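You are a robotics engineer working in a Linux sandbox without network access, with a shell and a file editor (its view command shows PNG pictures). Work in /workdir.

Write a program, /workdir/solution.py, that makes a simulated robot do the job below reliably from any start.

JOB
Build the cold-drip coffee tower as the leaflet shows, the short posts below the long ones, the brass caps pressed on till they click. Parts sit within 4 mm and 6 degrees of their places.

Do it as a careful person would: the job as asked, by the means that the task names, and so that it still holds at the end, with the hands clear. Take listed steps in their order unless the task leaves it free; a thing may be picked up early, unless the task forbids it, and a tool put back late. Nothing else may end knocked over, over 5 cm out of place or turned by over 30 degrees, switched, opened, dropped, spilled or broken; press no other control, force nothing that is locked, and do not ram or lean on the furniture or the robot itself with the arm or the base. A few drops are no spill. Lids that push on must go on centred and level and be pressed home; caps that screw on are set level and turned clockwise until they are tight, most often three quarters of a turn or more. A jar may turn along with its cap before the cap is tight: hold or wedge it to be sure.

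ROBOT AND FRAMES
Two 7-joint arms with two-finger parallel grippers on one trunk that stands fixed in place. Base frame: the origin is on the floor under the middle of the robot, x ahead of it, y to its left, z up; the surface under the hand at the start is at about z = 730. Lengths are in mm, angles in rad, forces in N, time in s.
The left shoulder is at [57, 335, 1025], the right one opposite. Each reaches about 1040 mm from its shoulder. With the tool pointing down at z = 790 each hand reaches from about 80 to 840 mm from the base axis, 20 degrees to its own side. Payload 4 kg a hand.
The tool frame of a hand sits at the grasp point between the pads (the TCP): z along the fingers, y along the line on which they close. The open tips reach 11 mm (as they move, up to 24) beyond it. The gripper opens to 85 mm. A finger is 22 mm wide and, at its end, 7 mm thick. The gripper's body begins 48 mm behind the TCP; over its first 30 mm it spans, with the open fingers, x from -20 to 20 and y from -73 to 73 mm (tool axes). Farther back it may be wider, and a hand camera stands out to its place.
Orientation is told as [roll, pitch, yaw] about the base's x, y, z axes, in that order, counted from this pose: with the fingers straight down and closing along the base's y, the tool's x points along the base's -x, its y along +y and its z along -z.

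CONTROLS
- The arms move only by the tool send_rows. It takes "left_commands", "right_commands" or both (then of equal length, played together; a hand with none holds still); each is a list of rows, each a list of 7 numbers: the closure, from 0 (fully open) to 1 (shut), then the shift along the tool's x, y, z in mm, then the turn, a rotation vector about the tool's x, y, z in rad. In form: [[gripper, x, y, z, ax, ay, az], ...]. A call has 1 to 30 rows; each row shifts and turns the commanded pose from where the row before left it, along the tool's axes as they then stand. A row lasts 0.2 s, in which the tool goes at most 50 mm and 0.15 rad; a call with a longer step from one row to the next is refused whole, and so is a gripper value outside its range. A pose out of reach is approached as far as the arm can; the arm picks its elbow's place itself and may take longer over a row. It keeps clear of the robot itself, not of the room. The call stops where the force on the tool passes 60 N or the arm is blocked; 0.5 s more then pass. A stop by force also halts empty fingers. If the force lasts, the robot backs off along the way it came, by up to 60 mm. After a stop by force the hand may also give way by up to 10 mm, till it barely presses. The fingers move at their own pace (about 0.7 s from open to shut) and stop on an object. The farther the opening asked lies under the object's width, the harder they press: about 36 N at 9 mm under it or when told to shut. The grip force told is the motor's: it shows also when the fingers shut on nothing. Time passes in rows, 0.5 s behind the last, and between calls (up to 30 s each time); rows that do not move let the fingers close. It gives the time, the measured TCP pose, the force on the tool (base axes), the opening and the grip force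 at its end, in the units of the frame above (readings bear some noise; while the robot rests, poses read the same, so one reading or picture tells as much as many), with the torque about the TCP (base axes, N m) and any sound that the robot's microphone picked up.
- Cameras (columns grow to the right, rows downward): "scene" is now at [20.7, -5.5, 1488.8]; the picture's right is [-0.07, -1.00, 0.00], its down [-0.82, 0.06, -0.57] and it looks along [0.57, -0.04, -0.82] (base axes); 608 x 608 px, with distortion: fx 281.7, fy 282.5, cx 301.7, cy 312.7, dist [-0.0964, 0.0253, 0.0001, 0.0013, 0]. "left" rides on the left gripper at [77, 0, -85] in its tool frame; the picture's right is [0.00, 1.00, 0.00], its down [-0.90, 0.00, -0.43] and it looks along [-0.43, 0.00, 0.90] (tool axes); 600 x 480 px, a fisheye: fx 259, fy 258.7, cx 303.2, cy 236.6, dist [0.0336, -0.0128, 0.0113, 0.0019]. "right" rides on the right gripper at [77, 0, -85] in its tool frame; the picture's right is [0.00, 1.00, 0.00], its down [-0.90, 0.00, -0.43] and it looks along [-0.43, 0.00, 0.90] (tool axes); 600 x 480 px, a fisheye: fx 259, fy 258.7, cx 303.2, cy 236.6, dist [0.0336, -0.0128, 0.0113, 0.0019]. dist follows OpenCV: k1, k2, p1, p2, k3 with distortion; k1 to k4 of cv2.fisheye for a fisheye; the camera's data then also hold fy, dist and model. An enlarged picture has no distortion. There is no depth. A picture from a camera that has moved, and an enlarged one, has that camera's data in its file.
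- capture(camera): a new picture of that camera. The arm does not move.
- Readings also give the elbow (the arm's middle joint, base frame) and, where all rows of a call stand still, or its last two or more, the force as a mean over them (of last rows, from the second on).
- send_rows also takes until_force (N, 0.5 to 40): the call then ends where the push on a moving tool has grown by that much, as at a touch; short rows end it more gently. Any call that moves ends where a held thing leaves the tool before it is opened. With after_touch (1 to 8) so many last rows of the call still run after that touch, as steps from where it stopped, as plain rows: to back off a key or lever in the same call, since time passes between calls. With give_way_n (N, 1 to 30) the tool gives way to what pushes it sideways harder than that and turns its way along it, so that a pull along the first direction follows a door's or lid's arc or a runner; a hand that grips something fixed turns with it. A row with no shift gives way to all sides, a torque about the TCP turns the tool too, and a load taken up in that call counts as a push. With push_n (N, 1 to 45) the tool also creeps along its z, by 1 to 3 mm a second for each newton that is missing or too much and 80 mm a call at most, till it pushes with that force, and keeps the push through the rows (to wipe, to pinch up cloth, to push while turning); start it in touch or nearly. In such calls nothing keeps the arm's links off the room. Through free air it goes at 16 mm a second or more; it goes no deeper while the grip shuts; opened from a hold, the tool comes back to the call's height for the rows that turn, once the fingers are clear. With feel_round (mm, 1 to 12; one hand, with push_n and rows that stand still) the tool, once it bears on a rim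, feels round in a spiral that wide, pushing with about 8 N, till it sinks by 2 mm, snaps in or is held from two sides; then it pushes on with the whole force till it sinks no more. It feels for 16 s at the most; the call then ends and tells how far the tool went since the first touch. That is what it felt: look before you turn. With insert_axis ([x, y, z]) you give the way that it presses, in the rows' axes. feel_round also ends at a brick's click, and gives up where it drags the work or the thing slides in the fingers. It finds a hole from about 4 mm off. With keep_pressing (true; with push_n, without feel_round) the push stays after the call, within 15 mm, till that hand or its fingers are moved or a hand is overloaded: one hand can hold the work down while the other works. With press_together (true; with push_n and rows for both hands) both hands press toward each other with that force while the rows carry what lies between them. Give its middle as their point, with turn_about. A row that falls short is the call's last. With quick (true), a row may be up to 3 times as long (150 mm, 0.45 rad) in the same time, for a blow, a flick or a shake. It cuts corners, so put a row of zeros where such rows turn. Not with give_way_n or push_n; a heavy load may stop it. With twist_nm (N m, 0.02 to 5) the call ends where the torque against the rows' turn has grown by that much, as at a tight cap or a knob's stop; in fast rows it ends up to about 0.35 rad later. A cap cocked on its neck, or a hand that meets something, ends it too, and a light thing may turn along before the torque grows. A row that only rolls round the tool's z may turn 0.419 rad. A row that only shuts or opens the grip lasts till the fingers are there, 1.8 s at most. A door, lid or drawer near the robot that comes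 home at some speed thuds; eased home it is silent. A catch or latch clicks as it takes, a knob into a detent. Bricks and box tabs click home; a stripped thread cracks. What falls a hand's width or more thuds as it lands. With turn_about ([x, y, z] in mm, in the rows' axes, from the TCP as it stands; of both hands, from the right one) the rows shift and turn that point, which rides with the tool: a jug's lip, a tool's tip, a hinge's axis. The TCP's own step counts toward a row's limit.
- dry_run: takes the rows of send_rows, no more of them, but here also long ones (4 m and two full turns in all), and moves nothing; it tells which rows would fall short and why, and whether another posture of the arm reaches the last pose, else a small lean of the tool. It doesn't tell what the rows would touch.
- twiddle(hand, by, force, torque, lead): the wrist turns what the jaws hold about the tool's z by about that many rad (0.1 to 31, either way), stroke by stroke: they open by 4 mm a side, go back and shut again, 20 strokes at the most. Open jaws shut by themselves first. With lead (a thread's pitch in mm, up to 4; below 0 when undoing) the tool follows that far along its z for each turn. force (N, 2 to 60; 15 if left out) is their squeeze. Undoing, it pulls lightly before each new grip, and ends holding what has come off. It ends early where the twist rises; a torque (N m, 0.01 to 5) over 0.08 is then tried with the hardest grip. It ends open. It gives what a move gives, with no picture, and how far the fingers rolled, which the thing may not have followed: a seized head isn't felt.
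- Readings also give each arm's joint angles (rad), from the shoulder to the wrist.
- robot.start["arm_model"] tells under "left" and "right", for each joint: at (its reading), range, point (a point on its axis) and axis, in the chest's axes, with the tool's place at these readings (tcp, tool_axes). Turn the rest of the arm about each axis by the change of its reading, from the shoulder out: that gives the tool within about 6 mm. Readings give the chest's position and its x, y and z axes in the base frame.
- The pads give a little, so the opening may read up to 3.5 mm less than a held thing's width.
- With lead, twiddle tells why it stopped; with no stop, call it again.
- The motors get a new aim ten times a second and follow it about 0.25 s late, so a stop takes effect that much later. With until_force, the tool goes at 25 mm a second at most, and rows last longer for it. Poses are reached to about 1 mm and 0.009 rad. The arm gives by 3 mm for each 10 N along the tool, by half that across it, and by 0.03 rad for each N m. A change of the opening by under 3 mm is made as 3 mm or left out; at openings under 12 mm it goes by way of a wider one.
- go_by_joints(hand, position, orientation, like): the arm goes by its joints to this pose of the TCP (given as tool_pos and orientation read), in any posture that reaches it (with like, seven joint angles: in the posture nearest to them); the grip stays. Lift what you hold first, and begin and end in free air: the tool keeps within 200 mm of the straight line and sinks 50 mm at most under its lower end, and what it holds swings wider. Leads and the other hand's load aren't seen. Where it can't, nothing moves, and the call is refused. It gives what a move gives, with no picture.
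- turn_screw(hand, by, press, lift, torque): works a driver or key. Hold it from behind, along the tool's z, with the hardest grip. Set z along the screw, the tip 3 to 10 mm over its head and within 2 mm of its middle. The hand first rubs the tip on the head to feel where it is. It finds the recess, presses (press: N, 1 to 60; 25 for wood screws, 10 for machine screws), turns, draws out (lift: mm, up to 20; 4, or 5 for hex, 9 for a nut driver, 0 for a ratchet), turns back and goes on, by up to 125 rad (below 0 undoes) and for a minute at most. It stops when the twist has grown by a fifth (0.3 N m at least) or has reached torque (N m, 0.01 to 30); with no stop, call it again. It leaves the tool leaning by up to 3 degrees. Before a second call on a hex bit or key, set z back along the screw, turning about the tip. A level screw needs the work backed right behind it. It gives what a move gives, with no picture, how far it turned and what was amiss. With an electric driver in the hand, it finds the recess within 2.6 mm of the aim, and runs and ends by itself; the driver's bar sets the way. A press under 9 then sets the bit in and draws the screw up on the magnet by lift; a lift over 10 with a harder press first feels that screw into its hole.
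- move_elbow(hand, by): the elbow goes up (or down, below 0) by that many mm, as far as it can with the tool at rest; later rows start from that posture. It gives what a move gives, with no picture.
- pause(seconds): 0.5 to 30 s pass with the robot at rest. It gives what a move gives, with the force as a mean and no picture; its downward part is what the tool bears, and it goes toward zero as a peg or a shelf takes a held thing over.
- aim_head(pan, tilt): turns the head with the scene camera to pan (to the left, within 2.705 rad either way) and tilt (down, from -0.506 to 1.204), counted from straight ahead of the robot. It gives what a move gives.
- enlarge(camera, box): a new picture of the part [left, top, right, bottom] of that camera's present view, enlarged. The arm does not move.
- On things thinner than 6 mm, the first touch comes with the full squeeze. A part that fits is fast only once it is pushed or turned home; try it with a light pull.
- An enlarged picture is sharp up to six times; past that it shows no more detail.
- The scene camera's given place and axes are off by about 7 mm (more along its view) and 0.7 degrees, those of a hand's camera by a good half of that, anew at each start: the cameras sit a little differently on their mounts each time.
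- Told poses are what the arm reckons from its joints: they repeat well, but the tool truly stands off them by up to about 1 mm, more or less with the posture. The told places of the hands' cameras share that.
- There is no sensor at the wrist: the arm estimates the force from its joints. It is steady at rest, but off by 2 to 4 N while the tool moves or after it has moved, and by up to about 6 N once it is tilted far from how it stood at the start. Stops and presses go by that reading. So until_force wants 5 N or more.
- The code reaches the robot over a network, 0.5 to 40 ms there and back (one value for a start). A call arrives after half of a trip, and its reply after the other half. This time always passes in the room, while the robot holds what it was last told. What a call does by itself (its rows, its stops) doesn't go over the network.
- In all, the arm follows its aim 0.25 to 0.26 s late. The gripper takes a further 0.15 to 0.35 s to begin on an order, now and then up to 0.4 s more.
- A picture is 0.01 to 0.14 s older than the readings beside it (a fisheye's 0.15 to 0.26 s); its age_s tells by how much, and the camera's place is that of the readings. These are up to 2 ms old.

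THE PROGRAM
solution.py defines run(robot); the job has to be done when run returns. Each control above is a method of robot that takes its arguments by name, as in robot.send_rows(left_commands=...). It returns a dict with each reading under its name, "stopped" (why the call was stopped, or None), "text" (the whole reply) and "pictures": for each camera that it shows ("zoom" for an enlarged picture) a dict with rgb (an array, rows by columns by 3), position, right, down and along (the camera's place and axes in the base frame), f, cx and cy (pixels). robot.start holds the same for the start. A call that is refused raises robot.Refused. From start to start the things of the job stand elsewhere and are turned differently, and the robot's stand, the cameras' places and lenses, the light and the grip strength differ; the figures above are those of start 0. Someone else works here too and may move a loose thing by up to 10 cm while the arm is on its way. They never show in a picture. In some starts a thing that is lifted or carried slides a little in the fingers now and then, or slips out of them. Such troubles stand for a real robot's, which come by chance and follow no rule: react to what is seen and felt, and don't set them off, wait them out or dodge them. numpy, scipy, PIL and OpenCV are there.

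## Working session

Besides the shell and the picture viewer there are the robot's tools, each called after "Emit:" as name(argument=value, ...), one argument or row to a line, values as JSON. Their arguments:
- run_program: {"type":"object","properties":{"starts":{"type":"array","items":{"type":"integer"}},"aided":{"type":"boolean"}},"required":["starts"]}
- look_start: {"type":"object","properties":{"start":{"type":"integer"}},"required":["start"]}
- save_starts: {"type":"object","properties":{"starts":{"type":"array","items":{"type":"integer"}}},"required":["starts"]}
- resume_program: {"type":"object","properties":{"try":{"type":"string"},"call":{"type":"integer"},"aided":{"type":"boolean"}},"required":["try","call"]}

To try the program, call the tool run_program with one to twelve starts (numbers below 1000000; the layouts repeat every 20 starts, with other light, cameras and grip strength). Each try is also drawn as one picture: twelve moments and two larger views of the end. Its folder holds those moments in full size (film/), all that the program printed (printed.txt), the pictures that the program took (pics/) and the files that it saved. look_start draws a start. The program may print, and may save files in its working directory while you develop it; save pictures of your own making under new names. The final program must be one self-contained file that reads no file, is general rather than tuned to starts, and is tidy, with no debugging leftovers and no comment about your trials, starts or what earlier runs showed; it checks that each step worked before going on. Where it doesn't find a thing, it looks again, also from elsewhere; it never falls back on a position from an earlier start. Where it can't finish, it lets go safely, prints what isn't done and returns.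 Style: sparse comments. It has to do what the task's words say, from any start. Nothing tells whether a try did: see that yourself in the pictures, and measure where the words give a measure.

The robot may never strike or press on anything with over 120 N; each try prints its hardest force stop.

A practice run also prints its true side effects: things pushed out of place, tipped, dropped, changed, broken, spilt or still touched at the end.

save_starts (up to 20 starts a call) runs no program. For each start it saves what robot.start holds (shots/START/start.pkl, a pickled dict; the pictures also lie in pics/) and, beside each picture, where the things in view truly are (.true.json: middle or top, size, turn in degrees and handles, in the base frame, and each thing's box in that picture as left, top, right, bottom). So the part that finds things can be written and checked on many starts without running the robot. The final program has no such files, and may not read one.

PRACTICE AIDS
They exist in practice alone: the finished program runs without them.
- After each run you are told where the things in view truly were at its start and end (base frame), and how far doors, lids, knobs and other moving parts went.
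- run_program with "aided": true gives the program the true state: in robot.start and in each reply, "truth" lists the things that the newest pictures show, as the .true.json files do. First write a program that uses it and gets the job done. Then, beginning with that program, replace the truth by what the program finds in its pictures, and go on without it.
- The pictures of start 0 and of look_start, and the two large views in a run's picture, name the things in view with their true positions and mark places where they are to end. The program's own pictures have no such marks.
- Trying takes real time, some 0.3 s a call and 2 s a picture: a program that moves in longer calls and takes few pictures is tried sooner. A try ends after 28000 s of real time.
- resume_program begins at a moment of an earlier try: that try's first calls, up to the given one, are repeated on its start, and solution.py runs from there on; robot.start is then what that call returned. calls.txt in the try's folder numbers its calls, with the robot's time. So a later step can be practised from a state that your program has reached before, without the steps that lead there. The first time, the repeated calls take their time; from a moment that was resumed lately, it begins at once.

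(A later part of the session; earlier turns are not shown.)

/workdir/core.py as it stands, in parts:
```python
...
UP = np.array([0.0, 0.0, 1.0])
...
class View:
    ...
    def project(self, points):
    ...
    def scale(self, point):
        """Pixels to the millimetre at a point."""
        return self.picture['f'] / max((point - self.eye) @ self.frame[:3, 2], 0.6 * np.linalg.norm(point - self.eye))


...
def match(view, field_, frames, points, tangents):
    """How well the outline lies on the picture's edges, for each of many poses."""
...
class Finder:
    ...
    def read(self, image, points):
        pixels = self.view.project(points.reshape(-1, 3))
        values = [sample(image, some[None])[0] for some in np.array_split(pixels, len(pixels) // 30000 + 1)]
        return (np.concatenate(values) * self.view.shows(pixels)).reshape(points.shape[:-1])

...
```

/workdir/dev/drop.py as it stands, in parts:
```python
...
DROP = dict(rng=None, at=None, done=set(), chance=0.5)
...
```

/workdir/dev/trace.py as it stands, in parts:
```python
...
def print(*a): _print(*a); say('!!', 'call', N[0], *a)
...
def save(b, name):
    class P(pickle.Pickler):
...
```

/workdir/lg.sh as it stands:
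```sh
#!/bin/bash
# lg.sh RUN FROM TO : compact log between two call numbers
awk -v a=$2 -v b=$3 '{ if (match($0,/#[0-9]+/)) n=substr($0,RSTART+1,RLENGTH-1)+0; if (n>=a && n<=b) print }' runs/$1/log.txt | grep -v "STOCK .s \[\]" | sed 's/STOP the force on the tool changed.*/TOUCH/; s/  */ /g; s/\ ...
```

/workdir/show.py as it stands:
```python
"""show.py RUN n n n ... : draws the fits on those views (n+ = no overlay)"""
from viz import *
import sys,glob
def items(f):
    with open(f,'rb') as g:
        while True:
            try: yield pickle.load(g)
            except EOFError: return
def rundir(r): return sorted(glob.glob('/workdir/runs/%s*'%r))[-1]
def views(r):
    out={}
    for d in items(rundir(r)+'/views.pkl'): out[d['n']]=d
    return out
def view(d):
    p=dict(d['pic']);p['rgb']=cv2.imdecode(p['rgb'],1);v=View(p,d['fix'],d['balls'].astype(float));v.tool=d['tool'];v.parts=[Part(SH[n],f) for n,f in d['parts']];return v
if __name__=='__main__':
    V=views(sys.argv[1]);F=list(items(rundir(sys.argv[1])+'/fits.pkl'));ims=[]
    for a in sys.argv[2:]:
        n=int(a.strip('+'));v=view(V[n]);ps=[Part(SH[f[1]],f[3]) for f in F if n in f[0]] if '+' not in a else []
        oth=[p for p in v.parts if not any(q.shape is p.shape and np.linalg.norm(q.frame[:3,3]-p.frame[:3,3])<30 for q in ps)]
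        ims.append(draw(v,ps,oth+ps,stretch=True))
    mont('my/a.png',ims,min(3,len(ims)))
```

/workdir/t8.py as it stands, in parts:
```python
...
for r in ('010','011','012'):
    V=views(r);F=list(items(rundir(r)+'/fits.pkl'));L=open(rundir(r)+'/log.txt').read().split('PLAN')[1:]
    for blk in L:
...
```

Emit:
run_program(
  starts=[32,33,34,36],
  aided=true,
)

```text
start 32: the program ran to its end; ended at 1913 s after 972 calls; force stops 0; side effects: none; picture: runs/018_start32/film.png
truly, at the start (base frame, mm): tower base middle [590.0, 5.0, 749.0], turned -90.0 degrees; glass carafe middle [535.0, -236.0, 773.0], turned 111.0 degrees; short post middle [416.0, 308.0, 808.0], turned -85.0 degrees; short post middle [421.0, 249.0, 808.0], turned -85.0 degrees; short post middle [427.0, 189.0, 808.0], turned -85.0 degrees; round shelf middle [635.0, 240.0, 736.0], turned -87.0 degrees; long post middle [476.0, 314.0, 828.0], turned -85.0 degrees; long post middle [481.0, 254.0, 828.0], turned -85.0 degrees; long post middle [487.0, 194.0, 828.0], turned -85.0 degrees; round shelf middle [692.0, -193.0, 736.0], turned 9.0 degrees; glass cylinder middle [448.0, -134.0, 775.0], turned 16.0 degrees; coffee filter middle [457.0, -330.0, 772.0], turned -158.0 degrees; drip valve middle [735.0, -376.0, 754.0], turned 169.0 degrees; water flask middle [636.0, -370.0, 811.0], turned -90.0 degrees; flask stopper middle [446.0, -427.0, 745.0], turned -153.0 degrees; brass cap middle [630.0, 389.0, 739.0], turned -111.0 degrees
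truly, at the end (base frame, mm): tower base middle [590.0, 5.0, 749.0], turned -90.0 degrees; glass carafe middle [591.0, 5.0, 793.0], turned 95.0 degrees; short post middle [558.0, 61.0, 814.0], turned -105.0 degrees; short post middle [458.0, 124.0, 745.0], turned 45.0 degrees; short post middle [654.0, 5.0, 814.0], turned -138.0 degrees; round shelf middle [678.0, 233.0, 736.0], turned -90.0 degrees; long post middle [558.0, 371.0, 814.0], turned -62.0 degrees; long post middle [656.0, 203.0, 752.0], turned -84.0 degrees; long post middle [518.0, -248.0, 814.0], turned 137.0 degrees; round shelf middle [680.0, -209.0, 736.0], turned 30.0 degrees; glass cylinder middle [438.0, -189.0, 775.0], turned 43.0 degrees; coffee filter middle [438.0, -307.0, 772.0], turned -139.0 degrees; drip valve middle [559.0, 291.0, 754.0], turned -62.0 degrees; water flask middle [646.0, -99.0, 765.0], turned -58.0 degrees; flask stopper middle [537.0, -168.0, 745.0], turned -130.0 degrees; brass cap middle [732.0, 6.0, 739.0], turned -138.0 degrees
Trouble: the short post slipped out of the fingers.
Trouble: the brass cap is in the way and cannot be moved.
Trouble: the brass cap is in the way and cannot be moved.
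Trouble: the brass cap is in the way and cannot be moved.
Trouble: the brass cap is in the way and cannot be moved.
Trouble: the brass cap is in the way and cannot be moved.
Trouble: the brass cap is in the way and cannot be moved.
Trouble: the round shelf is not where it was.
Trouble: the glass cylinder slipped out of the fingers.
Trouble: the coffee filter slipped out of the fingers.
Trouble: the long post slipped out of the fingers.
Trouble: the long post slipped out of the fingers.
Trouble: the long post is in the way and cannot be moved.
Trouble: the long post is in the way and cannot be moved.
Trouble: the long post is in the way and cannot be moved.
Trouble: the long post is in the way and cannot be moved.
Trouble: the round shelf slipped out of the fingers.
Trouble: the brass cap slipped out of the fingers.
Trouble: the brass cap is in the way and cannot be moved.
Trouble: the brass cap is in the way and cannot be moved.
Trouble: the brass cap cannot be taken so that it goes on its seat.
Trouble: the brass cap is in the way and cannot be moved.
Trouble: the brass cap is in the way and cannot be moved.
Trouble: the brass cap is in the way and cannot be moved.
Trouble: the brass cap is in the way and cannot be moved.
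Trouble: the brass cap is in the way and cannot be moved.
Trouble: the brass cap is in the way and cannot be moved.
Trouble: the brass cap is in the way and cannot be moved.
Trouble: the brass cap is in the way and cannot be moved.
Trouble: the drip valve slipped out of the fingers.
Trouble: the water flask slipped out of the fingers.
Trouble: the water flask is not where it was.
Trouble: the water flask is not where it was.
Trouble: the water flask does not sit in the fingers as it should.
Trouble: the flask stopper slipped out of the fingers.
The tower is built.

start 33: the program ran to its end; ended at 3754 s after 1862 calls; force stops 0; side effects: drip short1 on the floor; drip carafe broken; picture: runs/018_start33/film.png
truly, at the start (base frame, mm): tower base middle [651.0, -3.0, 749.0], turned -92.0 degrees; glass carafe middle [466.0, -149.0, 773.0], turned 106.0 degrees; short post middle [485.0, 281.0, 808.0], turned -91.0 degrees; short post middle [484.0, 221.0, 808.0], turned -91.0 degrees; short post middle [483.0, 161.0, 808.0], turned -91.0 degrees; round shelf middle [684.0, 220.0, 736.0], turned -80.0 degrees; long post middle [545.0, 281.0, 828.0], turned -91.0 degrees; long post middle [544.0, 221.0, 828.0], turned -91.0 degrees; long post middle [543.0, 161.0, 828.0], turned -91.0 degrees; round shelf middle [681.0, -212.0, 736.0], turned -88.0 degrees; glass cylinder middle [541.0, -254.0, 775.0], turned 63.0 degrees; coffee filter middle [507.0, -43.0, 772.0], turned 153.0 degrees; drip valve middle [530.0, -372.0, 754.0], turned 14.0 degrees; water flask middle [781.0, -412.0, 811.0], turned -112.0 degrees; flask stopper middle [431.0, -392.0, 745.0], turned 19.0 degrees; brass cap middle [702.0, 438.0, 739.0], turned 74.0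 degrees
truly, at the end (base frame, mm): tower base middle [651.0, -3.0, 749.0], turned -92.0 degrees; glass carafe middle [-7020.0, -3271.0, -59986.0], turned 151.0 degrees; short post middle [489.0, -160.0, 794.0], turned 177.0 degrees; short post middle [530.0, 401.0, 794.0], turned -64.0 degrees; round shelf middle [731.0, 221.0, 736.0], turned 30.0 degrees; long post middle [570.0, -139.0, 814.0], turned -130.0 degrees; long post middle [576.0, 157.0, 752.0], turned -28.0 degrees; long post middle [488.0, -60.0, 814.0], turned -149.0 degrees; round shelf middle [732.0, -220.0, 736.0], turned -90.0 degrees; glass cylinder middle [552.0, -242.0, 757.0], turned -88.0 degrees; coffee filter middle [610.0, -340.0, 772.0], turned 125.0 degrees; drip valve middle [511.0, -341.0, 754.0], turned 88.0 degrees; water flask middle [847.0, 110.0, 771.0], turned 127.0 degrees; flask stopper middle [436.0, -384.0, 745.0], turned 25.0 degrees; brass cap middle [703.0, 453.0, 739.0], turned 164.0 degrees; brass cap middle [575.0, 68.0, 739.0], turned -177.0 degrees
annot be taken so that it goes on its seat.
Trouble: the short post cannot be taken so that it goes on its seat.
Trouble: the round shelf is not where it was.
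Trouble: the round shelf slipped out of the fingers.
Trouble: the glass cylinder slipped out of the fingers.
Trouble: the glass cylinder does not sit in the fingers as it should.
Trouble: the glass cylinder does not sit in the fingers as it should.
Trouble: the glass cylinder does not sit in the fingers as it should.
Trouble: the coffee filter slipped out of the fingers.
Trouble: the coffee filter does not sit in the fingers as it should.
Trouble: the long post slipped out of the fingers.
Trouble: the long post slipped out of the fingers.
Trouble: the long post cannot be taken so that it goes on its seat.
Trouble: the long post cannot be taken so that it goes on its seat.
Trouble: the long post cannot be taken so that it goes on its seat.
Trouble: the round shelf slipped out of the fingers.
Trouble: the long post cannot be taken so that it goes on its seat.
Trouble: the round shelf slipped out of the fingers.
Trouble: the left arm was stopped: stopped (left hand): the held thing left the tool; the commanded pose is now the measured one.
Trouble: the round shelf slipped out of the fingers.
Trouble: the brass cap is in the way and cannot be moved.
Trouble: the brass cap is in the way and cannot be moved.
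Trouble: the brass cap is in the way and cannot be moved.
Trouble: the hand met something on its way to the brass cap.
Trouble: the brass cap is in the way and cannot be moved.
Trouble: the brass cap is in the way and cannot be moved.
Trouble: the brass cap is in the way and cannot be moved.
Trouble: the brass cap slipped out of the fingers.
Trouble: the brass cap is in the way and cannot be moved.
Trouble: the brass cap is in the way and cannot be moved.
Trouble: the brass cap is in the way and cannot be moved.
Trouble: the brass cap is in the way and cannot be moved.
Trouble: the drip valve slipped out of the fingers.
Trouble: the water flask slipped out of the fingers.
Trouble: the fingers did not close on the water flask.
Trouble: the fingers did not close on the water flask.
Trouble: the water flask is not where it was.
Trouble: the flask stopper slipped out of the fingers.
Trouble: the flask stopper does not sit in the fingers as it should.
Trouble: the flask stopper does not sit in the fingers as it should.
Trouble: the flask stopper does not sit in the fingers as it should.
The tower is built.

start 34: the program ran to its end; ended at 2320 s after 1182 calls; force stops 0; side effects: drip short3 on the floor; picture: runs/018_start34/film.png
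truly, at the start (base frame, mm): tower base middle [640.0, 5.0, 749.0], turned -90.0 degrees; glass carafe middle [562.0, -236.0, 773.0], turned 66.0 degrees; short post middle [505.0, 280.0, 808.0], turned -90.0 degrees; short post middle [505.0, 220.0, 808.0], turned -90.0 degrees; short post middle [505.0, 160.0, 808.0], turned -90.0 degrees; round shelf middle [695.0, 243.0, 736.0], turned -86.0 degrees; long post middle [565.0, 280.0, 828.0], turned -90.0 degrees; long post middle [565.0, 220.0, 828.0], turned -90.0 degrees; long post middle [565.0, 160.0, 828.0], turned -90.0 degrees; round shelf middle [722.0, -186.0, 736.0], turned -179.0 degrees; glass cylinder middle [450.0, -7.0, 775.0], turned 37.0 degrees; coffee filter middle [463.0, -173.0, 772.0], turned -32.0 degrees; drip valve middle [639.0, -367.0, 760.0], turned -117.0 degrees; water flask middle [705.0, -400.0, 811.0], turned -117.0 degrees; flask stopper middle [506.0, -382.0, 745.0], turned -80.0 degrees; brass cap middle [549.0, 338.0, 739.0], turned 101.0 degrees
truly, at the end (base frame, mm): tower base middle [640.0, 5.0, 749.0], turned -90.0 degrees; glass carafe middle [643.0, 8.0, 796.0], turned 59.0 degrees; short post middle [607.0, 58.0, 814.0], turned -129.0 degrees; short post middle [704.0, 2.0, 814.0], turned -144.0 degrees; short post middle [269.0, 268.0, 10.0], turned -100.0 degrees; round shelf middle [670.0, 62.0, 810.0], turned 157.0 degrees; long post middle [491.0, -306.0, 814.0], turned -49.0 degrees; long post middle [727.0, 399.0, 814.0], turned -122.0 degrees; long post middle [492.0, -204.0, 814.0], turned 179.0 degrees; round shelf middle [732.0, -222.0, 736.0], turned 150.0 degrees; glass cylinder middle [567.0, -159.0, 775.0], turned 22.0 degrees; coffee filter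 middle [490.0, -85.0, 772.0], turned -17.0 degrees; drip valve middle [617.0, -121.0, 754.0], turned -163.0 degrees; water flask middle [548.0, 397.0, 785.0], turned -13.0 degrees; flask stopper middle [506.0, -382.0, 745.0], turned -80.0 degrees; brass cap middle [688.0, 259.0, 739.0], turned 91.0 degrees
Trouble: the glass carafe slipped out of the fingers.
Trouble: the short post slipped out of the fingers.
Trouble: the short post does not sit in the fingers as it should.
Trouble: the water flask is not where it was.
Trouble: the short post cannot be taken so that it goes on its seat.
Trouble: the round shelf slipped out of the fingers.
Trouble: the round shelf slipped out of the fingers.
Trouble: the glass cylinder slipped out of the fingers.
Trouble: the coffee filter slipped out of the fingers.
Trouble: the long post slipped out of the fingers.
Trouble: the long post slipped out of the fingers.
Trouble: the long post slipped out of the fingers.
Trouble: the long post slipped out of the fingers.
Trouble: the round shelf slipped out of the fingers.
Trouble: the round shelf is not where it was.
Trouble: the round shelf is not where it was.
Trouble: the round shelf is not where it was.
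Trouble: the brass cap slipped out of the fingers.
Trouble: the brass cap is not where it was.
Trouble: the brass cap slipped out of the fingers.
Trouble: the brass cap is not where it was.
Trouble: the brass cap does not sit in the fingers as it should.
Trouble: the brass cap is not where it was.
Trouble: the brass cap slipped out of the fingers.
Trouble: the drip valve slipped out of the fingers.
Trouble: the drip valve is not where it was.
Trouble: the drip valve is not where it was.
Trouble: the drip valve is not where it was.
Trouble: the water flask slipped out of the fingers.
Trouble: the flask stopper is in the way and cannot be moved.
Trouble: the flask stopper is in the way and cannot be moved.
Trouble: the flask stopper is in the way and cannot be moved.
Trouble: the flask stopper is in the way and cannot be moved.
The tower is built.

start 36: the program ran to its end; ended at 2719 s after 1425 calls; force stops 0; side effects: none; picture: runs/018_start36/film.png
truly, at the start (base frame, mm): tower base middle [598.0, 12.0, 749.0], turned -90.0 degrees; glass carafe middle [484.0, -143.0, 773.0], turned 153.0 degrees; short post middle [455.0, 280.0, 808.0], turned -90.0 degrees; short post middle [455.0, 220.0, 808.0], turned -90.0 degrees; short post middle [455.0, 160.0, 808.0], turned -90.0 degrees; round shelf middle [639.0, 274.0, 736.0], turned -89.0 degrees; long post middle [515.0, 280.0, 828.0], turned -90.0 degrees; long post middle [515.0, 220.0, 828.0], turned -90.0 degrees; long post middle [515.0, 160.0, 828.0], turned -90.0 degrees; round shelf middle [811.0, -202.0, 736.0], turned -110.0 degrees; glass cylinder middle [534.0, -261.0, 775.0], turned 44.0 degrees; coffee filter middle [436.0, -326.0, 772.0], turned 37.0 degrees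; drip valve middle [583.0, -390.0, 760.0], turned -73.0 degrees; water flask middle [654.0, -368.0, 811.0], turned -73.0 degrees; flask stopper middle [422.0, -411.0, 745.0], turned 137.0 degrees; brass cap middle [488.0, 394.0, 739.0], turned -4.0 degrees
truly, at the end (base frame, mm): tower base middle [598.0, 12.0, 749.0], turned -90.0 degrees; glass carafe middle [597.0, 11.0, 793.0], turned -46.0 degrees; short post middle [566.0, 67.0, 814.0], turned -117.0 degrees; short post middle [566.0, -44.0, 814.0], turned 128.0 degrees; short post middle [662.0, 12.0, 814.0], turned 25.0 degrees; round shelf middle [678.0, 356.0, 736.0], turned -90.0 degrees; long post middle [684.0, 169.0, 740.0], turned -89.0 degrees; long post middle [623.0, 147.0, 814.0], turned -90.0 degrees; long post middle [641.0, 104.0, 814.0], turned -71.0 degrees; round shelf middle [598.0, 12.0, 856.0], turned -90.0 degrees; glass cylinder middle [474.0, -181.0, 757.0], turned 177.0 degrees; coffee filter middle [537.0, -244.0, 772.0], turned 58.0 degrees; drip valve middle [416.0, -156.0, 746.0], turned -85.0 degrees; water flask middle [539.0, -144.0, 785.0], turned 155.0 degrees; flask stopper middle [422.0, -411.0, 745.0], turned 137.0 degrees; brass cap middle [659.0, -227.0, 739.0], turned 90.0 degrees
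Trouble: the glass carafe slipped out of the fingers.
Trouble: the short post slipped out of the fingers.
Trouble: the short post slipped out of the fingers.
Trouble: the glass cylinder slipped out of the fingers.
Trouble: the glass cylinder is in the way and cannot be moved.
Trouble: the glass cylinder is in the way and cannot be moved.
Trouble: the glass cylinder is in the way and cannot be moved.
Trouble: the coffee filter slipped out of the fingers.
Trouble: the long post slipped out of the fingers.
Trouble: the long post keeps sliding in the fingers.
Trouble: the drip valve stuck on the way to its seat.
Trouble: the long post does not sit in the fingers as it should.
Trouble: the long post slipped out of the fingers.
Trouble: the long post does not sit in the fingers as it should.
Trouble: the long post does not sit in the fingers as it should.
Trouble: the long post does not sit in the fingers as it should.
Trouble: the long post slipped out of the fingers.
Trouble: the long post is in the way and cannot be moved.
Trouble: the long post is in the way and cannot be moved.
Trouble: the long post is in the way and cannot be moved.
Trouble: the round shelf slipped out of the fingers.
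Trouble: the brass cap slipped out of the fingers.
Trouble: the brass cap does not sit in the fingers as it should.
Trouble: the brass cap slipped out of the fingers.
Trouble: the brass cap slipped out of the fingers.
Trouble: the brass cap slipped out of the fingers.
Trouble: the brass cap is not where it was.
Trouble: the brass cap is not where it was.
Trouble: the drip valve is in the way and cannot be moved.
Trouble: the drip valve is in the way and cannot be moved.
Trouble: the drip valve is in the way and cannot be moved.
Trouble: the drip valve is in the way and cannot be moved.
Trouble: the water flask slipped out of the fingers.
Trouble: the water flask is not where it was.
Trouble: no clear way for the arm.
Trouble: no clear way for the arm.
Trouble: no clear way for the arm.
Trouble: no clear way for the arm.
The tower is built.
```

```bash
cd /workdir; ls -la runs/018_*/views.pkl | awk '{print $5,$9}'; cat > t18.py <<'E'
"""table of drops: where they landed, what followed"""
import re,sys
from show import *
for r in sys.argv[1:]:
    L=open(rundir(r)+'/log.txt').read().split('\n');V=views(r);ns=sorted(V);print('==',r)
    for i,l in enumerate(L):
        m=re.match(r'!! DROP (\d+) (.*) \[(.*)\]',l)
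        if not m: continue
        n=int(m[1]);p=np.array(m[3].split(),float)
        sc=[k for k in ns if V[k]['arm']=='scene']
        a=V[[k for k in ns if k<=n][-1]]['truth'];bn=[k for k in sc if k>n][0];b=V[bn]['truth']
        prev=[t for k in ns if k<=n for t in V[k]['truth']][-400:]
        new=[t for t in b if not any(u['name']==t['name'] and np.linalg.norm(np.subtract(u['centre'],t['centre']))<2.5 and abs(u['tilt']-t['tilt'])<3 for u in prev)]
        out=[];
        for l2 in L[i+3:]:
            if l2.startswith('!! DROP'): break
            if 'GAVE UP' in l2: out.append('GAVEUP');break
            if 'Trouble' in l2 and 'slipped' not in l2: out.append(' '.join(l2.split()[-4:])[:14])
            if 'SEATED' in l2 and not out: out.append('ok');break
        print(n,m[2].split()[-1] if 'post' not in m[2] else m[2][0]+'post','z%d'%(p[2]-730),'->',bn,'; '.join('%s %s t%d d%d'%(t['name'].split()[-1],np.int32(t['centre']).tolist(),t['tilt'],np.linalg.norm(t['centre'][:2]-p[:2])) for t in new if t['name']!='brass cap' or m[2]=='brass cap'),'|',','.join(dict.fromkeys(out)))
E
python3 t18.py 018_start32 018_start33 018_start34 018_start36 | sed 's/, /,/g'
```

```text
17629825 runs/018_start32/views.pkl
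39173753 runs/018_start33/views.pkl
19161995 runs/018_start34/views.pkl
24575357 runs/018_start36/views.pkl
== 018_start32
119 spost z68 -> 134 post [459,125,745] t86 d85 | and cannot be ,GAVEUP
268 cylinder z112 -> 283 cylinder [483,-171,757] t90 d123 | ok
321 filter z211 -> 336 filter [451,4,772] t0 d92 | ok
370 lpost z40 -> 387  | ok
423 lpost z119 -> 438 post [606,203,752] t90 d94 | ok
533 shelf z61 -> 548 post [614,210,752] t90 d36 | ok
585 cap z193 -> 600 cap [732,6,739] t90 d158 | and cannot be ,goes on its se,GAVEUP
793 valve z21 -> 810  | ok
845 flask z113 -> 860 flask [646,-99,765] t90 d85 | not where it w,fingers as it ,GAVEUP
932 stopper z107 -> 947 stopper [394,-390,745] t0 d118 | ok
== 018_start33
64 carafe z71 -> 77 carafe [534,-33,762] t92 d78; filter [477,-55,772] t0 d133 | not where it w,and cannot be ,GAVEUP
108 spost z49 -> 123  | ok
158 spost z64 -> 173  | ok
211 spost z140 -> 224 carafe [531,-28,762] t101 d34; post [954,-90,10] t90 d461 | ok
510 cylinder z74 -> 523 cylinder [565,-297,757] t90 d91 | ok
653 filter z172 -> 666 carafe [468,-68,764] t90 d106; filter [588,12,792] t0 d40 | fingers as it 
737 lpost z44 -> 752  | ok
787 lpost z168 -> 800 post [576,157,752] t82 d94 | ok
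1404 shelf z31 -> 1419  | ok
1589 cap z245 -> 1602 cap [578,69,739] t90 d20 | GAVEUP
1632 valve z251 -> 1645 valve [628,-116,747] t51 d14 | ok
1681 flask z303 -> 1694 flask [842,107,772] t59 d149 | on the water f,not where it w,GAVEUP
1749 stopper z21 -> 1764 stopper [436,-384,745] t0 d8 | fingers as it ,GAVEUP
== 018_start34
64 carafe z63 -> 77 carafe [640,-121,781] t19 d16 | ok
127 spost z76 -> 141 post [748,497,1258] t51 d420 | ok
445 shelf z40 -> 460  | ok
491 cylinder z43 -> 506 cylinder [438,-14,775] t0 d13 | ok
537 filter z36 -> 552  | ok
584 lpost z37 -> 599  | ok
634 lpost z87 -> 647 post [546,188,828] t0 d2 | ok
701 lpost z50 -> 716  | ok
752 shelf z275 -> 765 post [607,58,814] t3 d79; post [704,2,814] t3 d84; shelf [670,62,810] t65 d24 | not where it w,GAVEUP
864 cap z66 -> 878 cap [443,51,739] t90 d74 | not where it w,fingers as it 
988 cap z68 -> 1003  | ok
1060 valve z132 -> 1073 cylinder [567,-159,775] t0 d83; valve [617,-121,754] t180 d112 | not where it w,GAVEUP
1113 flask z36 -> 1129  | ok
== 018_start36
65 carafe z60 -> 80 carafe [608,-183,762] t101 d97 | ok
120 spost z63 -> 135 post [687,114,740] t90 d82 | ok
203 spost z47 -> 220  | ok
308 cylinder z167 -> 323 cylinder [736,-311,1247] t46 d350 | and cannot be ,GAVEUP
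356 filter z64 -> 371 filter [447,-316,772] t0 d1 | ok
407 lpost z159 -> 422 post [646,108,814] t0 d1 | sliding in the,way to its sea,fingers as it ,GAVEUP
733 lpost z138 -> 748 post [622,147,814] t0 d3 | fingers as it ,GAVEUP
857 lpost z101 -> 872 post [644,211,752] t90 d98 | ok
973 cap z54 -> 988 cap [501,399,739] t90 d28 | fingers as it 
1065 cap z53 -> 1082  | ok
1173 cap z203 -> 1188  | ok
1342 flask z202 -> 1357 flask [666,-120,766] t90 d75 | ok
```

```bash
cd /workdir; cat > sc.py <<'E'
"""sc.py RUN:n:x:y[:size] ... crops of logged views round a table point"""
from show import *
ims=[];C={}
for a in sys.argv[1:]:
    r,n,x,y,*s=a.split(':');s=float(s[0]) if s else 130
    if r not in C: C[r]=views(r)
    v=view(C[r][int(n)]);P=np.array([float(x),float(y),750]);c=v.project(P[None])[0];h=s*v.scale(P)
    im=np.uint8(np.clip(v.picture['rgb']*1.0,0,255));M=np.array([[200/h,0,200-c[0]*200/h],[0,200/h,200-c[1]*200/h]])
    im=cv2.warpAffine(im,M,(400,400),flags=cv2.INTER_CUBIC).astype(float);im=np.uint8(np.clip(im*235/np.percentile(im,99.5),0,255))
    cv2.putText(im,'%s:%s'%(r[-2:],n),(4,14),0,0.5,(255,255,0));ims.append(im)
while len(ims)%4: ims.append(ims[0]*0)
Image.fromarray(np.vstack([np.hstack(ims[i:i+4]) for i in range(0,len(ims),4)])).save('my/a.png')
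E
python3 sc.py 018_start32:134:459:125 018_start32:438:606:203 018_start32:600:732:6 018_start32:860:646:-99 018_start33:77:534:-33 018_start33:666:588:12 018_start33:800:576:157 018_start33:1694:842:107 018_start34:77:640:-121 018_start34:765:670:62 018_start34:1073:617:-121 018_start36:422:646:108
```

```text
(no output)
```

View /workdir/my/a.png

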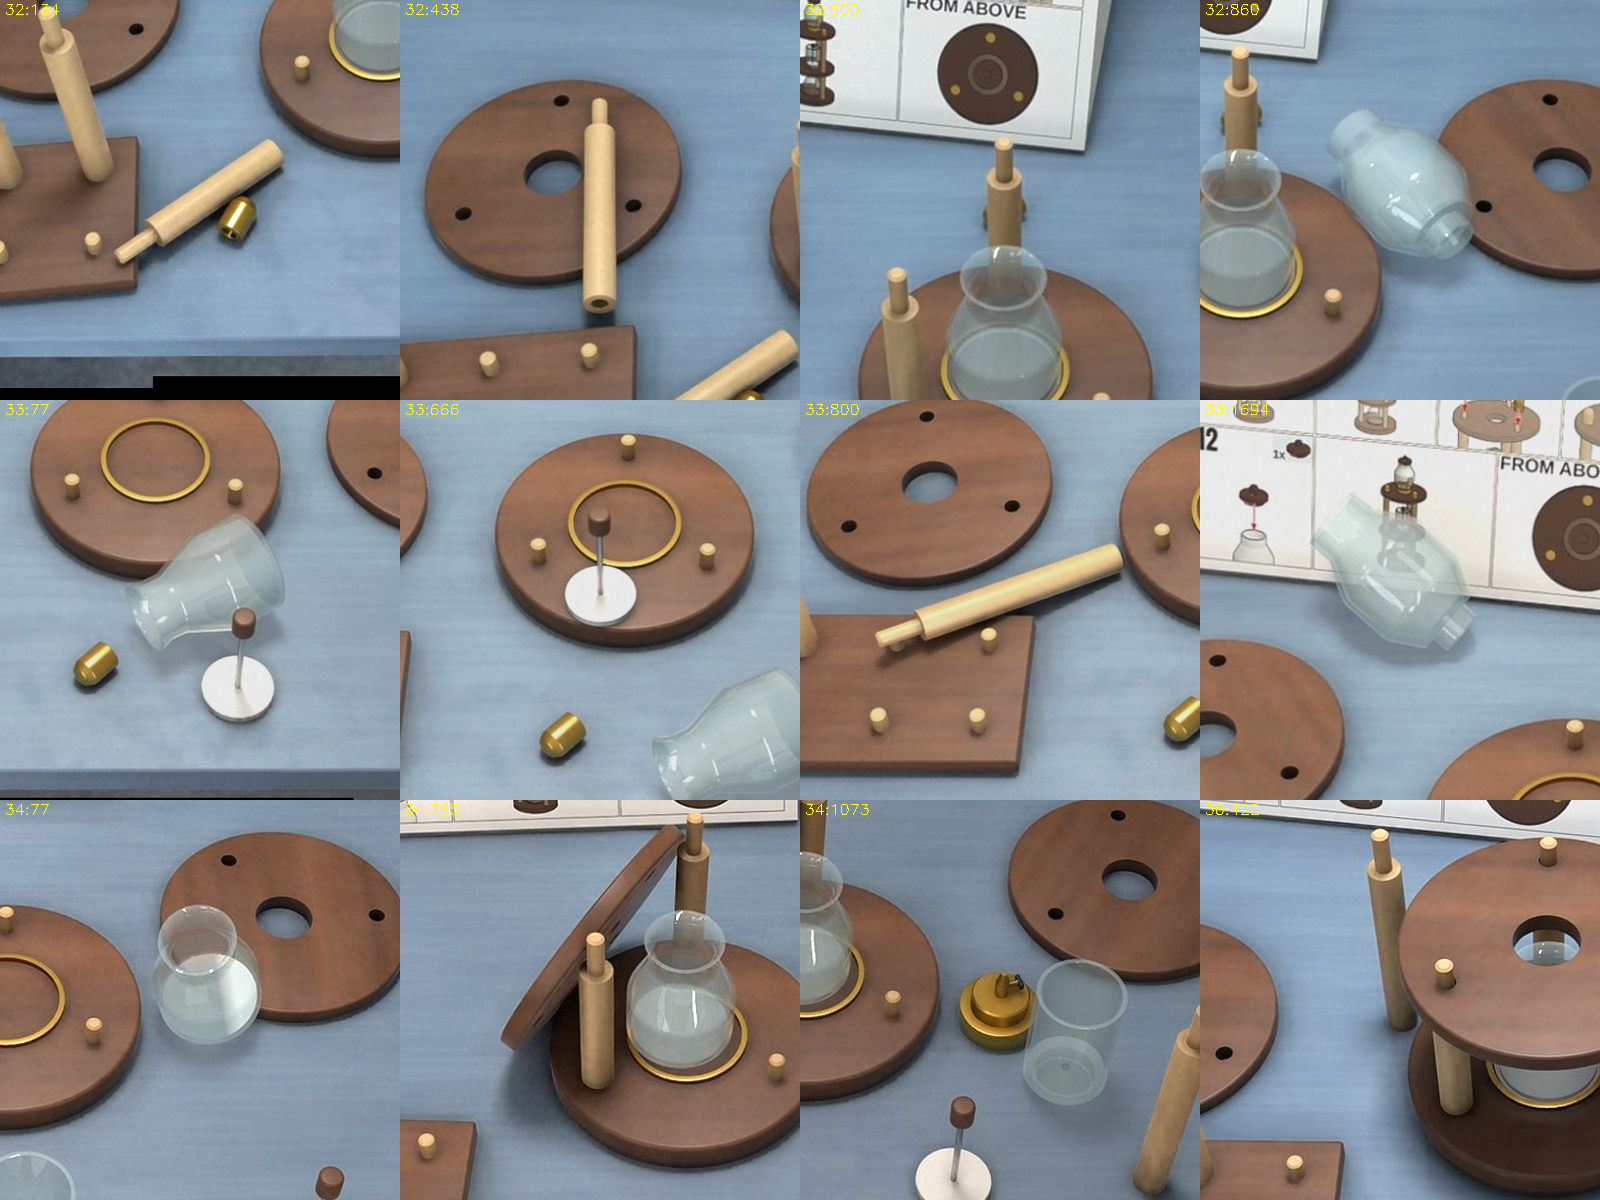

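```bash
cd /workdir; F='grep -E PLAN|locate|SLID|hold|!!|STOCK|SEATED'; echo A flask; ./lg.sh 018_start32 860 935 150 | grep -E "PLAN|locate|SLID|hold|!!|STOCK|SEATED" | head -16; echo B lpost upright; ./lg.sh 018_start36 422 520 150 | grep -E "PLAN|locate|SLID|hold|!!|STOCK|SEATED|settle" | head -24; echo C cap;  ./lg.sh 018_start36 988 1040 150 | grep -E "PLAN|locate|SLID|hold|!!|STOCK|SEATED" | head; echo D stopper; ./lg.sh 018_start33 1764 1800 150 | grep -E "PLAN|locate|SLID|hold|!!|STOCK|SEATED" | head -12
```

```text
A flask
 locate 863 water flask [611.9 -127.1 742.8] moved [-0.6 6.9 0 ] rot [0 0 -13.2] 0.25 ERR [1.9 3 5.4] tilt 90/60
!! call 867 Trouble: the water flask is not where it was.
 STOCK 44s ['water flask [636 -103 768] lying']
PLAN water flask [586 -119 786] right cost 24.9 w71 lean 120 head 17 6s
 locate 882 water flask [604.4 -128.1 785.9] moved [18.4 -9 0 ] rot [0 0 17.8] 0.23 ERR [0.6 1.4 3.1] tilt 90/109
!! call 882 Trouble: the water flask is not where it was.
 STOCK 41s ['water flask [656 -93 766] lying']
PLAN water flask [700 -61 766] right cost 10.3 w71 lean 70 head 71 3s
 locate 897 water flask [600 -127.1 765.5] moved [-100 -66.4 0 ] rot [0 0 176.3] 0.29 ERR [0.5 1.3 0.5] tilt 90/90
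PLAN water flask [600 -127 766] right cost 11.5 w71 lean 80 head -147 2s
 locate 901 water flask [599.7 -126.9 765.5] moved [-0.3 0.2 0 ] rot [0 0 0.1] 0.57 ERR [0.1 1.5 0.5] tilt 90/90
 hold 908 water flask [600.8 -127.5 825.6] moved [0 0 0] rot [0 0 0] 0.52 0.56 0.57 0.57 ERR [0.9 0.4 0.6] tilt 90/90
!! call 908 Trouble: the water flask does not sit in the fingers as it should.
!! GAVE UP 15
 hold 910 water flask [600.5 -213.1 822.1] moved [-0.1 0.2 0.5] rot [0 0 0] 0.51 0.58 0.58 0.59 ERR [0.6 0.8 1.2] tilt 90/90
 hold 913 water flask [600.6 -126.3 807.7] moved [0 0 0] rot [0 0 0] 0.57 0.59 0.60 0.60 ERR [0 1.3 0.8] tilt 90/90
B lpost upright
 locate 425 long post [646.5 108.2 730 ] moved [1 -0.3 0 ] rot [0 0 0] 0.94 ERR [0.5 0.2 0 ] tilt 0/0
 settle 427 long post [646.6 107.8 730 ] moved [0.1 -0.4 0 ] rot [0 0 0] 0.87 ERR [0.6 -0.2 0 ] tilt 0/0
 settle 430 long post [646.2 107.7 730 ] moved [-0.3 0 0 ] rot [-0.2 0 -2.3] 0.62 ERR [0.3 0 0 ] tilt 0/0
 hold 432 long post [646.5 106.3 789.9] moved [0 0 0] rot [0 0 0] 0.81 0.81 0.85 0.84 ERR [0.5 -0.4 -0.1] tilt 0/0
 hold 436 long post [445.6 -179.3 785.2] moved [0 0 0] rot [0 0 0] 0.78 0.78 0.78 0.78 ERR [0.8 -0.4 0.2] tilt 0/0
 hold 439 long post [440.8 -183.2 783.6] moved [0.4 1.4 -0.3] rot [0.6 0 0 ] 0.55 0.62 0.83 0.82 ERR [0.4 0.1 -0.4] tilt 1/1
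 SLID 443 long post [456 -180.9 787.5] moved [14.5 15.6 14.1] rot [8.6 -8.4 0 ] 0.08 0.08 0.27 0.83 ERR [0.9 0.5 0.7] tilt 12/12
 SLID 446 long post [454.6 -168 786.6] moved [0.8 6.7 0.6] rot [4 -0.5 0 ] 0.17 0.18 0.64 0.89 ERR [-0.1 -0.1 0.3] tilt 4/4
 hold 448 long post [457.7 -149.8 785.4] moved [0 0 0] rot [0 0 0] 0.90 0.90 0.90 0.90 ERR [0.1 0.3 0.4] tilt 0/0
 hold 451 long post [439.5 -184.2 783.9] moved [0.3 1.4 0.3] rot [0.8 -0.1 0 ] 0.50 0.54 0.88 0.88 ERR [-0.2 0.4 0.9] tilt 1/1
 SLID 455 long post [444 -181.4 748.7] moved [3.7 8.9 2.7] rot [1.2 -0.6 0 ] 0.03 0.05 0.29 0.19 ERR [2.9 4.7 -34.3] tilt 1/1
 SLID 458 long post [454.4 -158.9 777.1] moved [1.2 -0.3 -8 ] rot [0 0 0] 0.28 0.55 0.58 0.65 ERR [4.2 4 -42.9] tilt 0/0
 hold 460 long post [452.8 -158.8 785.6] moved [0 0 0] rot [0 0 0] 0.55 0.54 0.59 0.65 ERR [3.6 4.2 -42.4] tilt 0/0
 hold 463 long post [438.5 -184 771.5] moved [0 0 0] rot [0 0 0] 0.56 0.56 0.59 0.65 ERR [3.3 3.9 -42.5] tilt 0/0
 hold 467 long post [437.9 -184 740.8] moved [0 0 0] rot [0 0 0] 0.58 0.58 0.60 0.64 ERR [3.7 4 -42.2] tilt 0/0
 hold 472 long post [437.6 -186.4 740.2] moved [0 0 0] rot [0 0 0] 0.60 0.61 0.61 0.63 ERR [3.5 3.6 -42.8] tilt 0/0
 hold 477 long post [437.9 -181.8 740.7] moved [0 0 0] rot [0 0 0] 0.55 0.59 0.62 0.68 ERR [3.7 4.1 -42.3] tilt 0/0
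 hold 482 long post [440.2 -185.2 740.4] moved [-0.1 -1 -0.3] rot [-0.1 0 0 ] 0.32 0.42 0.62 0.61 ERR [3.9 2.9 -42.6] tilt 1/0
 hold 487 long post [435.8 -183.5 739.7] moved [0 0 0] rot [0 0 0] 0.55 0.57 0.63 0.67 ERR [3.6 3.6 -43.3] tilt 1/0
 SLID 492 long post [437.5 -185.5 738.7] moved [0.5 2.7 -2.5] rot [1.3 -0.2 0 ] 0.45 0.56 0.67 0.69 ERR [3.3 3.7 -44.4] tilt 1/1
!! call 493 Trouble: the long post keeps sliding in the fingers.
 hold 497 long post [666.9 142.6 785.5] moved [0 0 0] rot [0 0 0] 0.66 0.66 0.68 0.68 ERR [3.9 3.4 -44.5] tilt 0/0
 hold 500 long post [647.1 108.1 771.4] moved [0 0 0] rot [0 0 0] 0.67 0.67 0.67 0.67 ERR [4.1 2.9 -44.6] tilt 0/0
 hold 504 long post [646.4 107.8 724.2] moved [0 0 0] rot [0 0 0] 0.66 0.65 0.67 0.67 ERR [4.4 2.5 -44.8] tilt 0/0
C cap
 locate 991 brass cap [490.3 392.4 739.4] moved [-17.8 -10.2 0 ] rot [0 0 -170.2] 0.86 ERR [1 -0.4 0.4] tilt 90/90
PLAN brass cap [490 392 739] left cost 1.2 w19 lean 70 head -152 1s
 locate 994 brass cap [490.2 392.2 739.4] moved [-0.1 -0.2 0 ] rot [0 0 0.5] 0.92 ERR [0.9 -0.5 0.4] tilt 90/90
 hold 1001 brass cap [490.2 391.9 798.6] moved [0 0 0] rot [0 0 0] 0.98 0.98 0.97 0.97 ERR [0.9 -0.8 0.7] tilt 90/89
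!! call 1001 Trouble: the brass cap does not sit in the fingers as it should.
 hold 1004 brass cap [495.2 385.3 795.1] moved [0 0 0] rot [0 0 0] 0.97 0.97 0.97 0.88 ERR [0.9 -0.5 0.1] tilt 90/90
 hold 1007 brass cap [490.8 392.6 781.2] moved [0 0 0] rot [0 0 0] 0.98 0.98 0.98 0.98 ERR [0.6 -0.3 0.2] tilt 90/90
 hold 1011 brass cap [491.1 392.7 739.4] moved [0 0 0] rot [0 0 0] 0.88 0.85 0.89 0.88 ERR [0.8 -0.1 0.4] tilt 90/90
 SEATED brass cap left 0.2 off nominal [0 0]
 locate 1028 tower base [598 12.5 730 ] moved [-0.3 0.1 0 ] rot [0 0 0] 0.68 ERR [0 0.5 41 ] tilt 0/0
D stopper
 locate 1768 flask stopper [435.6 -384.6 730 ] moved [-1.9 0.4 0 ] rot [0 0 0] 0.83 ERR [-0.4 -0.6 0 ] tilt 0/0
 hold 1775 flask stopper [436.4 -384.6 790 ] moved [0 0 0] rot [0 0 0] 0.91 0.92 0.91 0.91 ERR [-0.7 -0.6 0 ] tilt 0/0
!! call 1775 Trouble: the flask stopper does not sit in the fingers as it should.
 hold 1778 flask stopper [435.7 -336.4 785.7] moved [0 0 0] rot [0 0 0] 0.93 0.93 0.93 0.93 ERR [-0.3 -0.4 -0.3] tilt 0/0
 hold 1781 flask stopper [435.5 -384.5 772.1] moved [0 0 0] rot [0 0 0] 0.92 0.92 0.91 0.91 ERR [-0.5 -0.5 0.1] tilt 0/0
 hold 1785 flask stopper [435.8 -384.6 730.2] moved [0 0 0] rot [0 0 0] 0.90 0.90 0.90 0.90 ERR [-0.3 0.4 0.2] tilt 0/0
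 SEATED flask stopper left 0.2 off nominal [0 0]
 STOCK 0s ['water flask LOST', 'brass cap LOST']
 locate 1800 tower base [650.9 -3.8 730 ] moved [0 -0.1 0 ] rot [0 0 -0.2] 0.74 ERR [-0.1 -0.8 41 ] tilt 0/0
PLAN flask stopper [436 -385 730] right cost 1.7 w14 lean 30 head -135 2s
```

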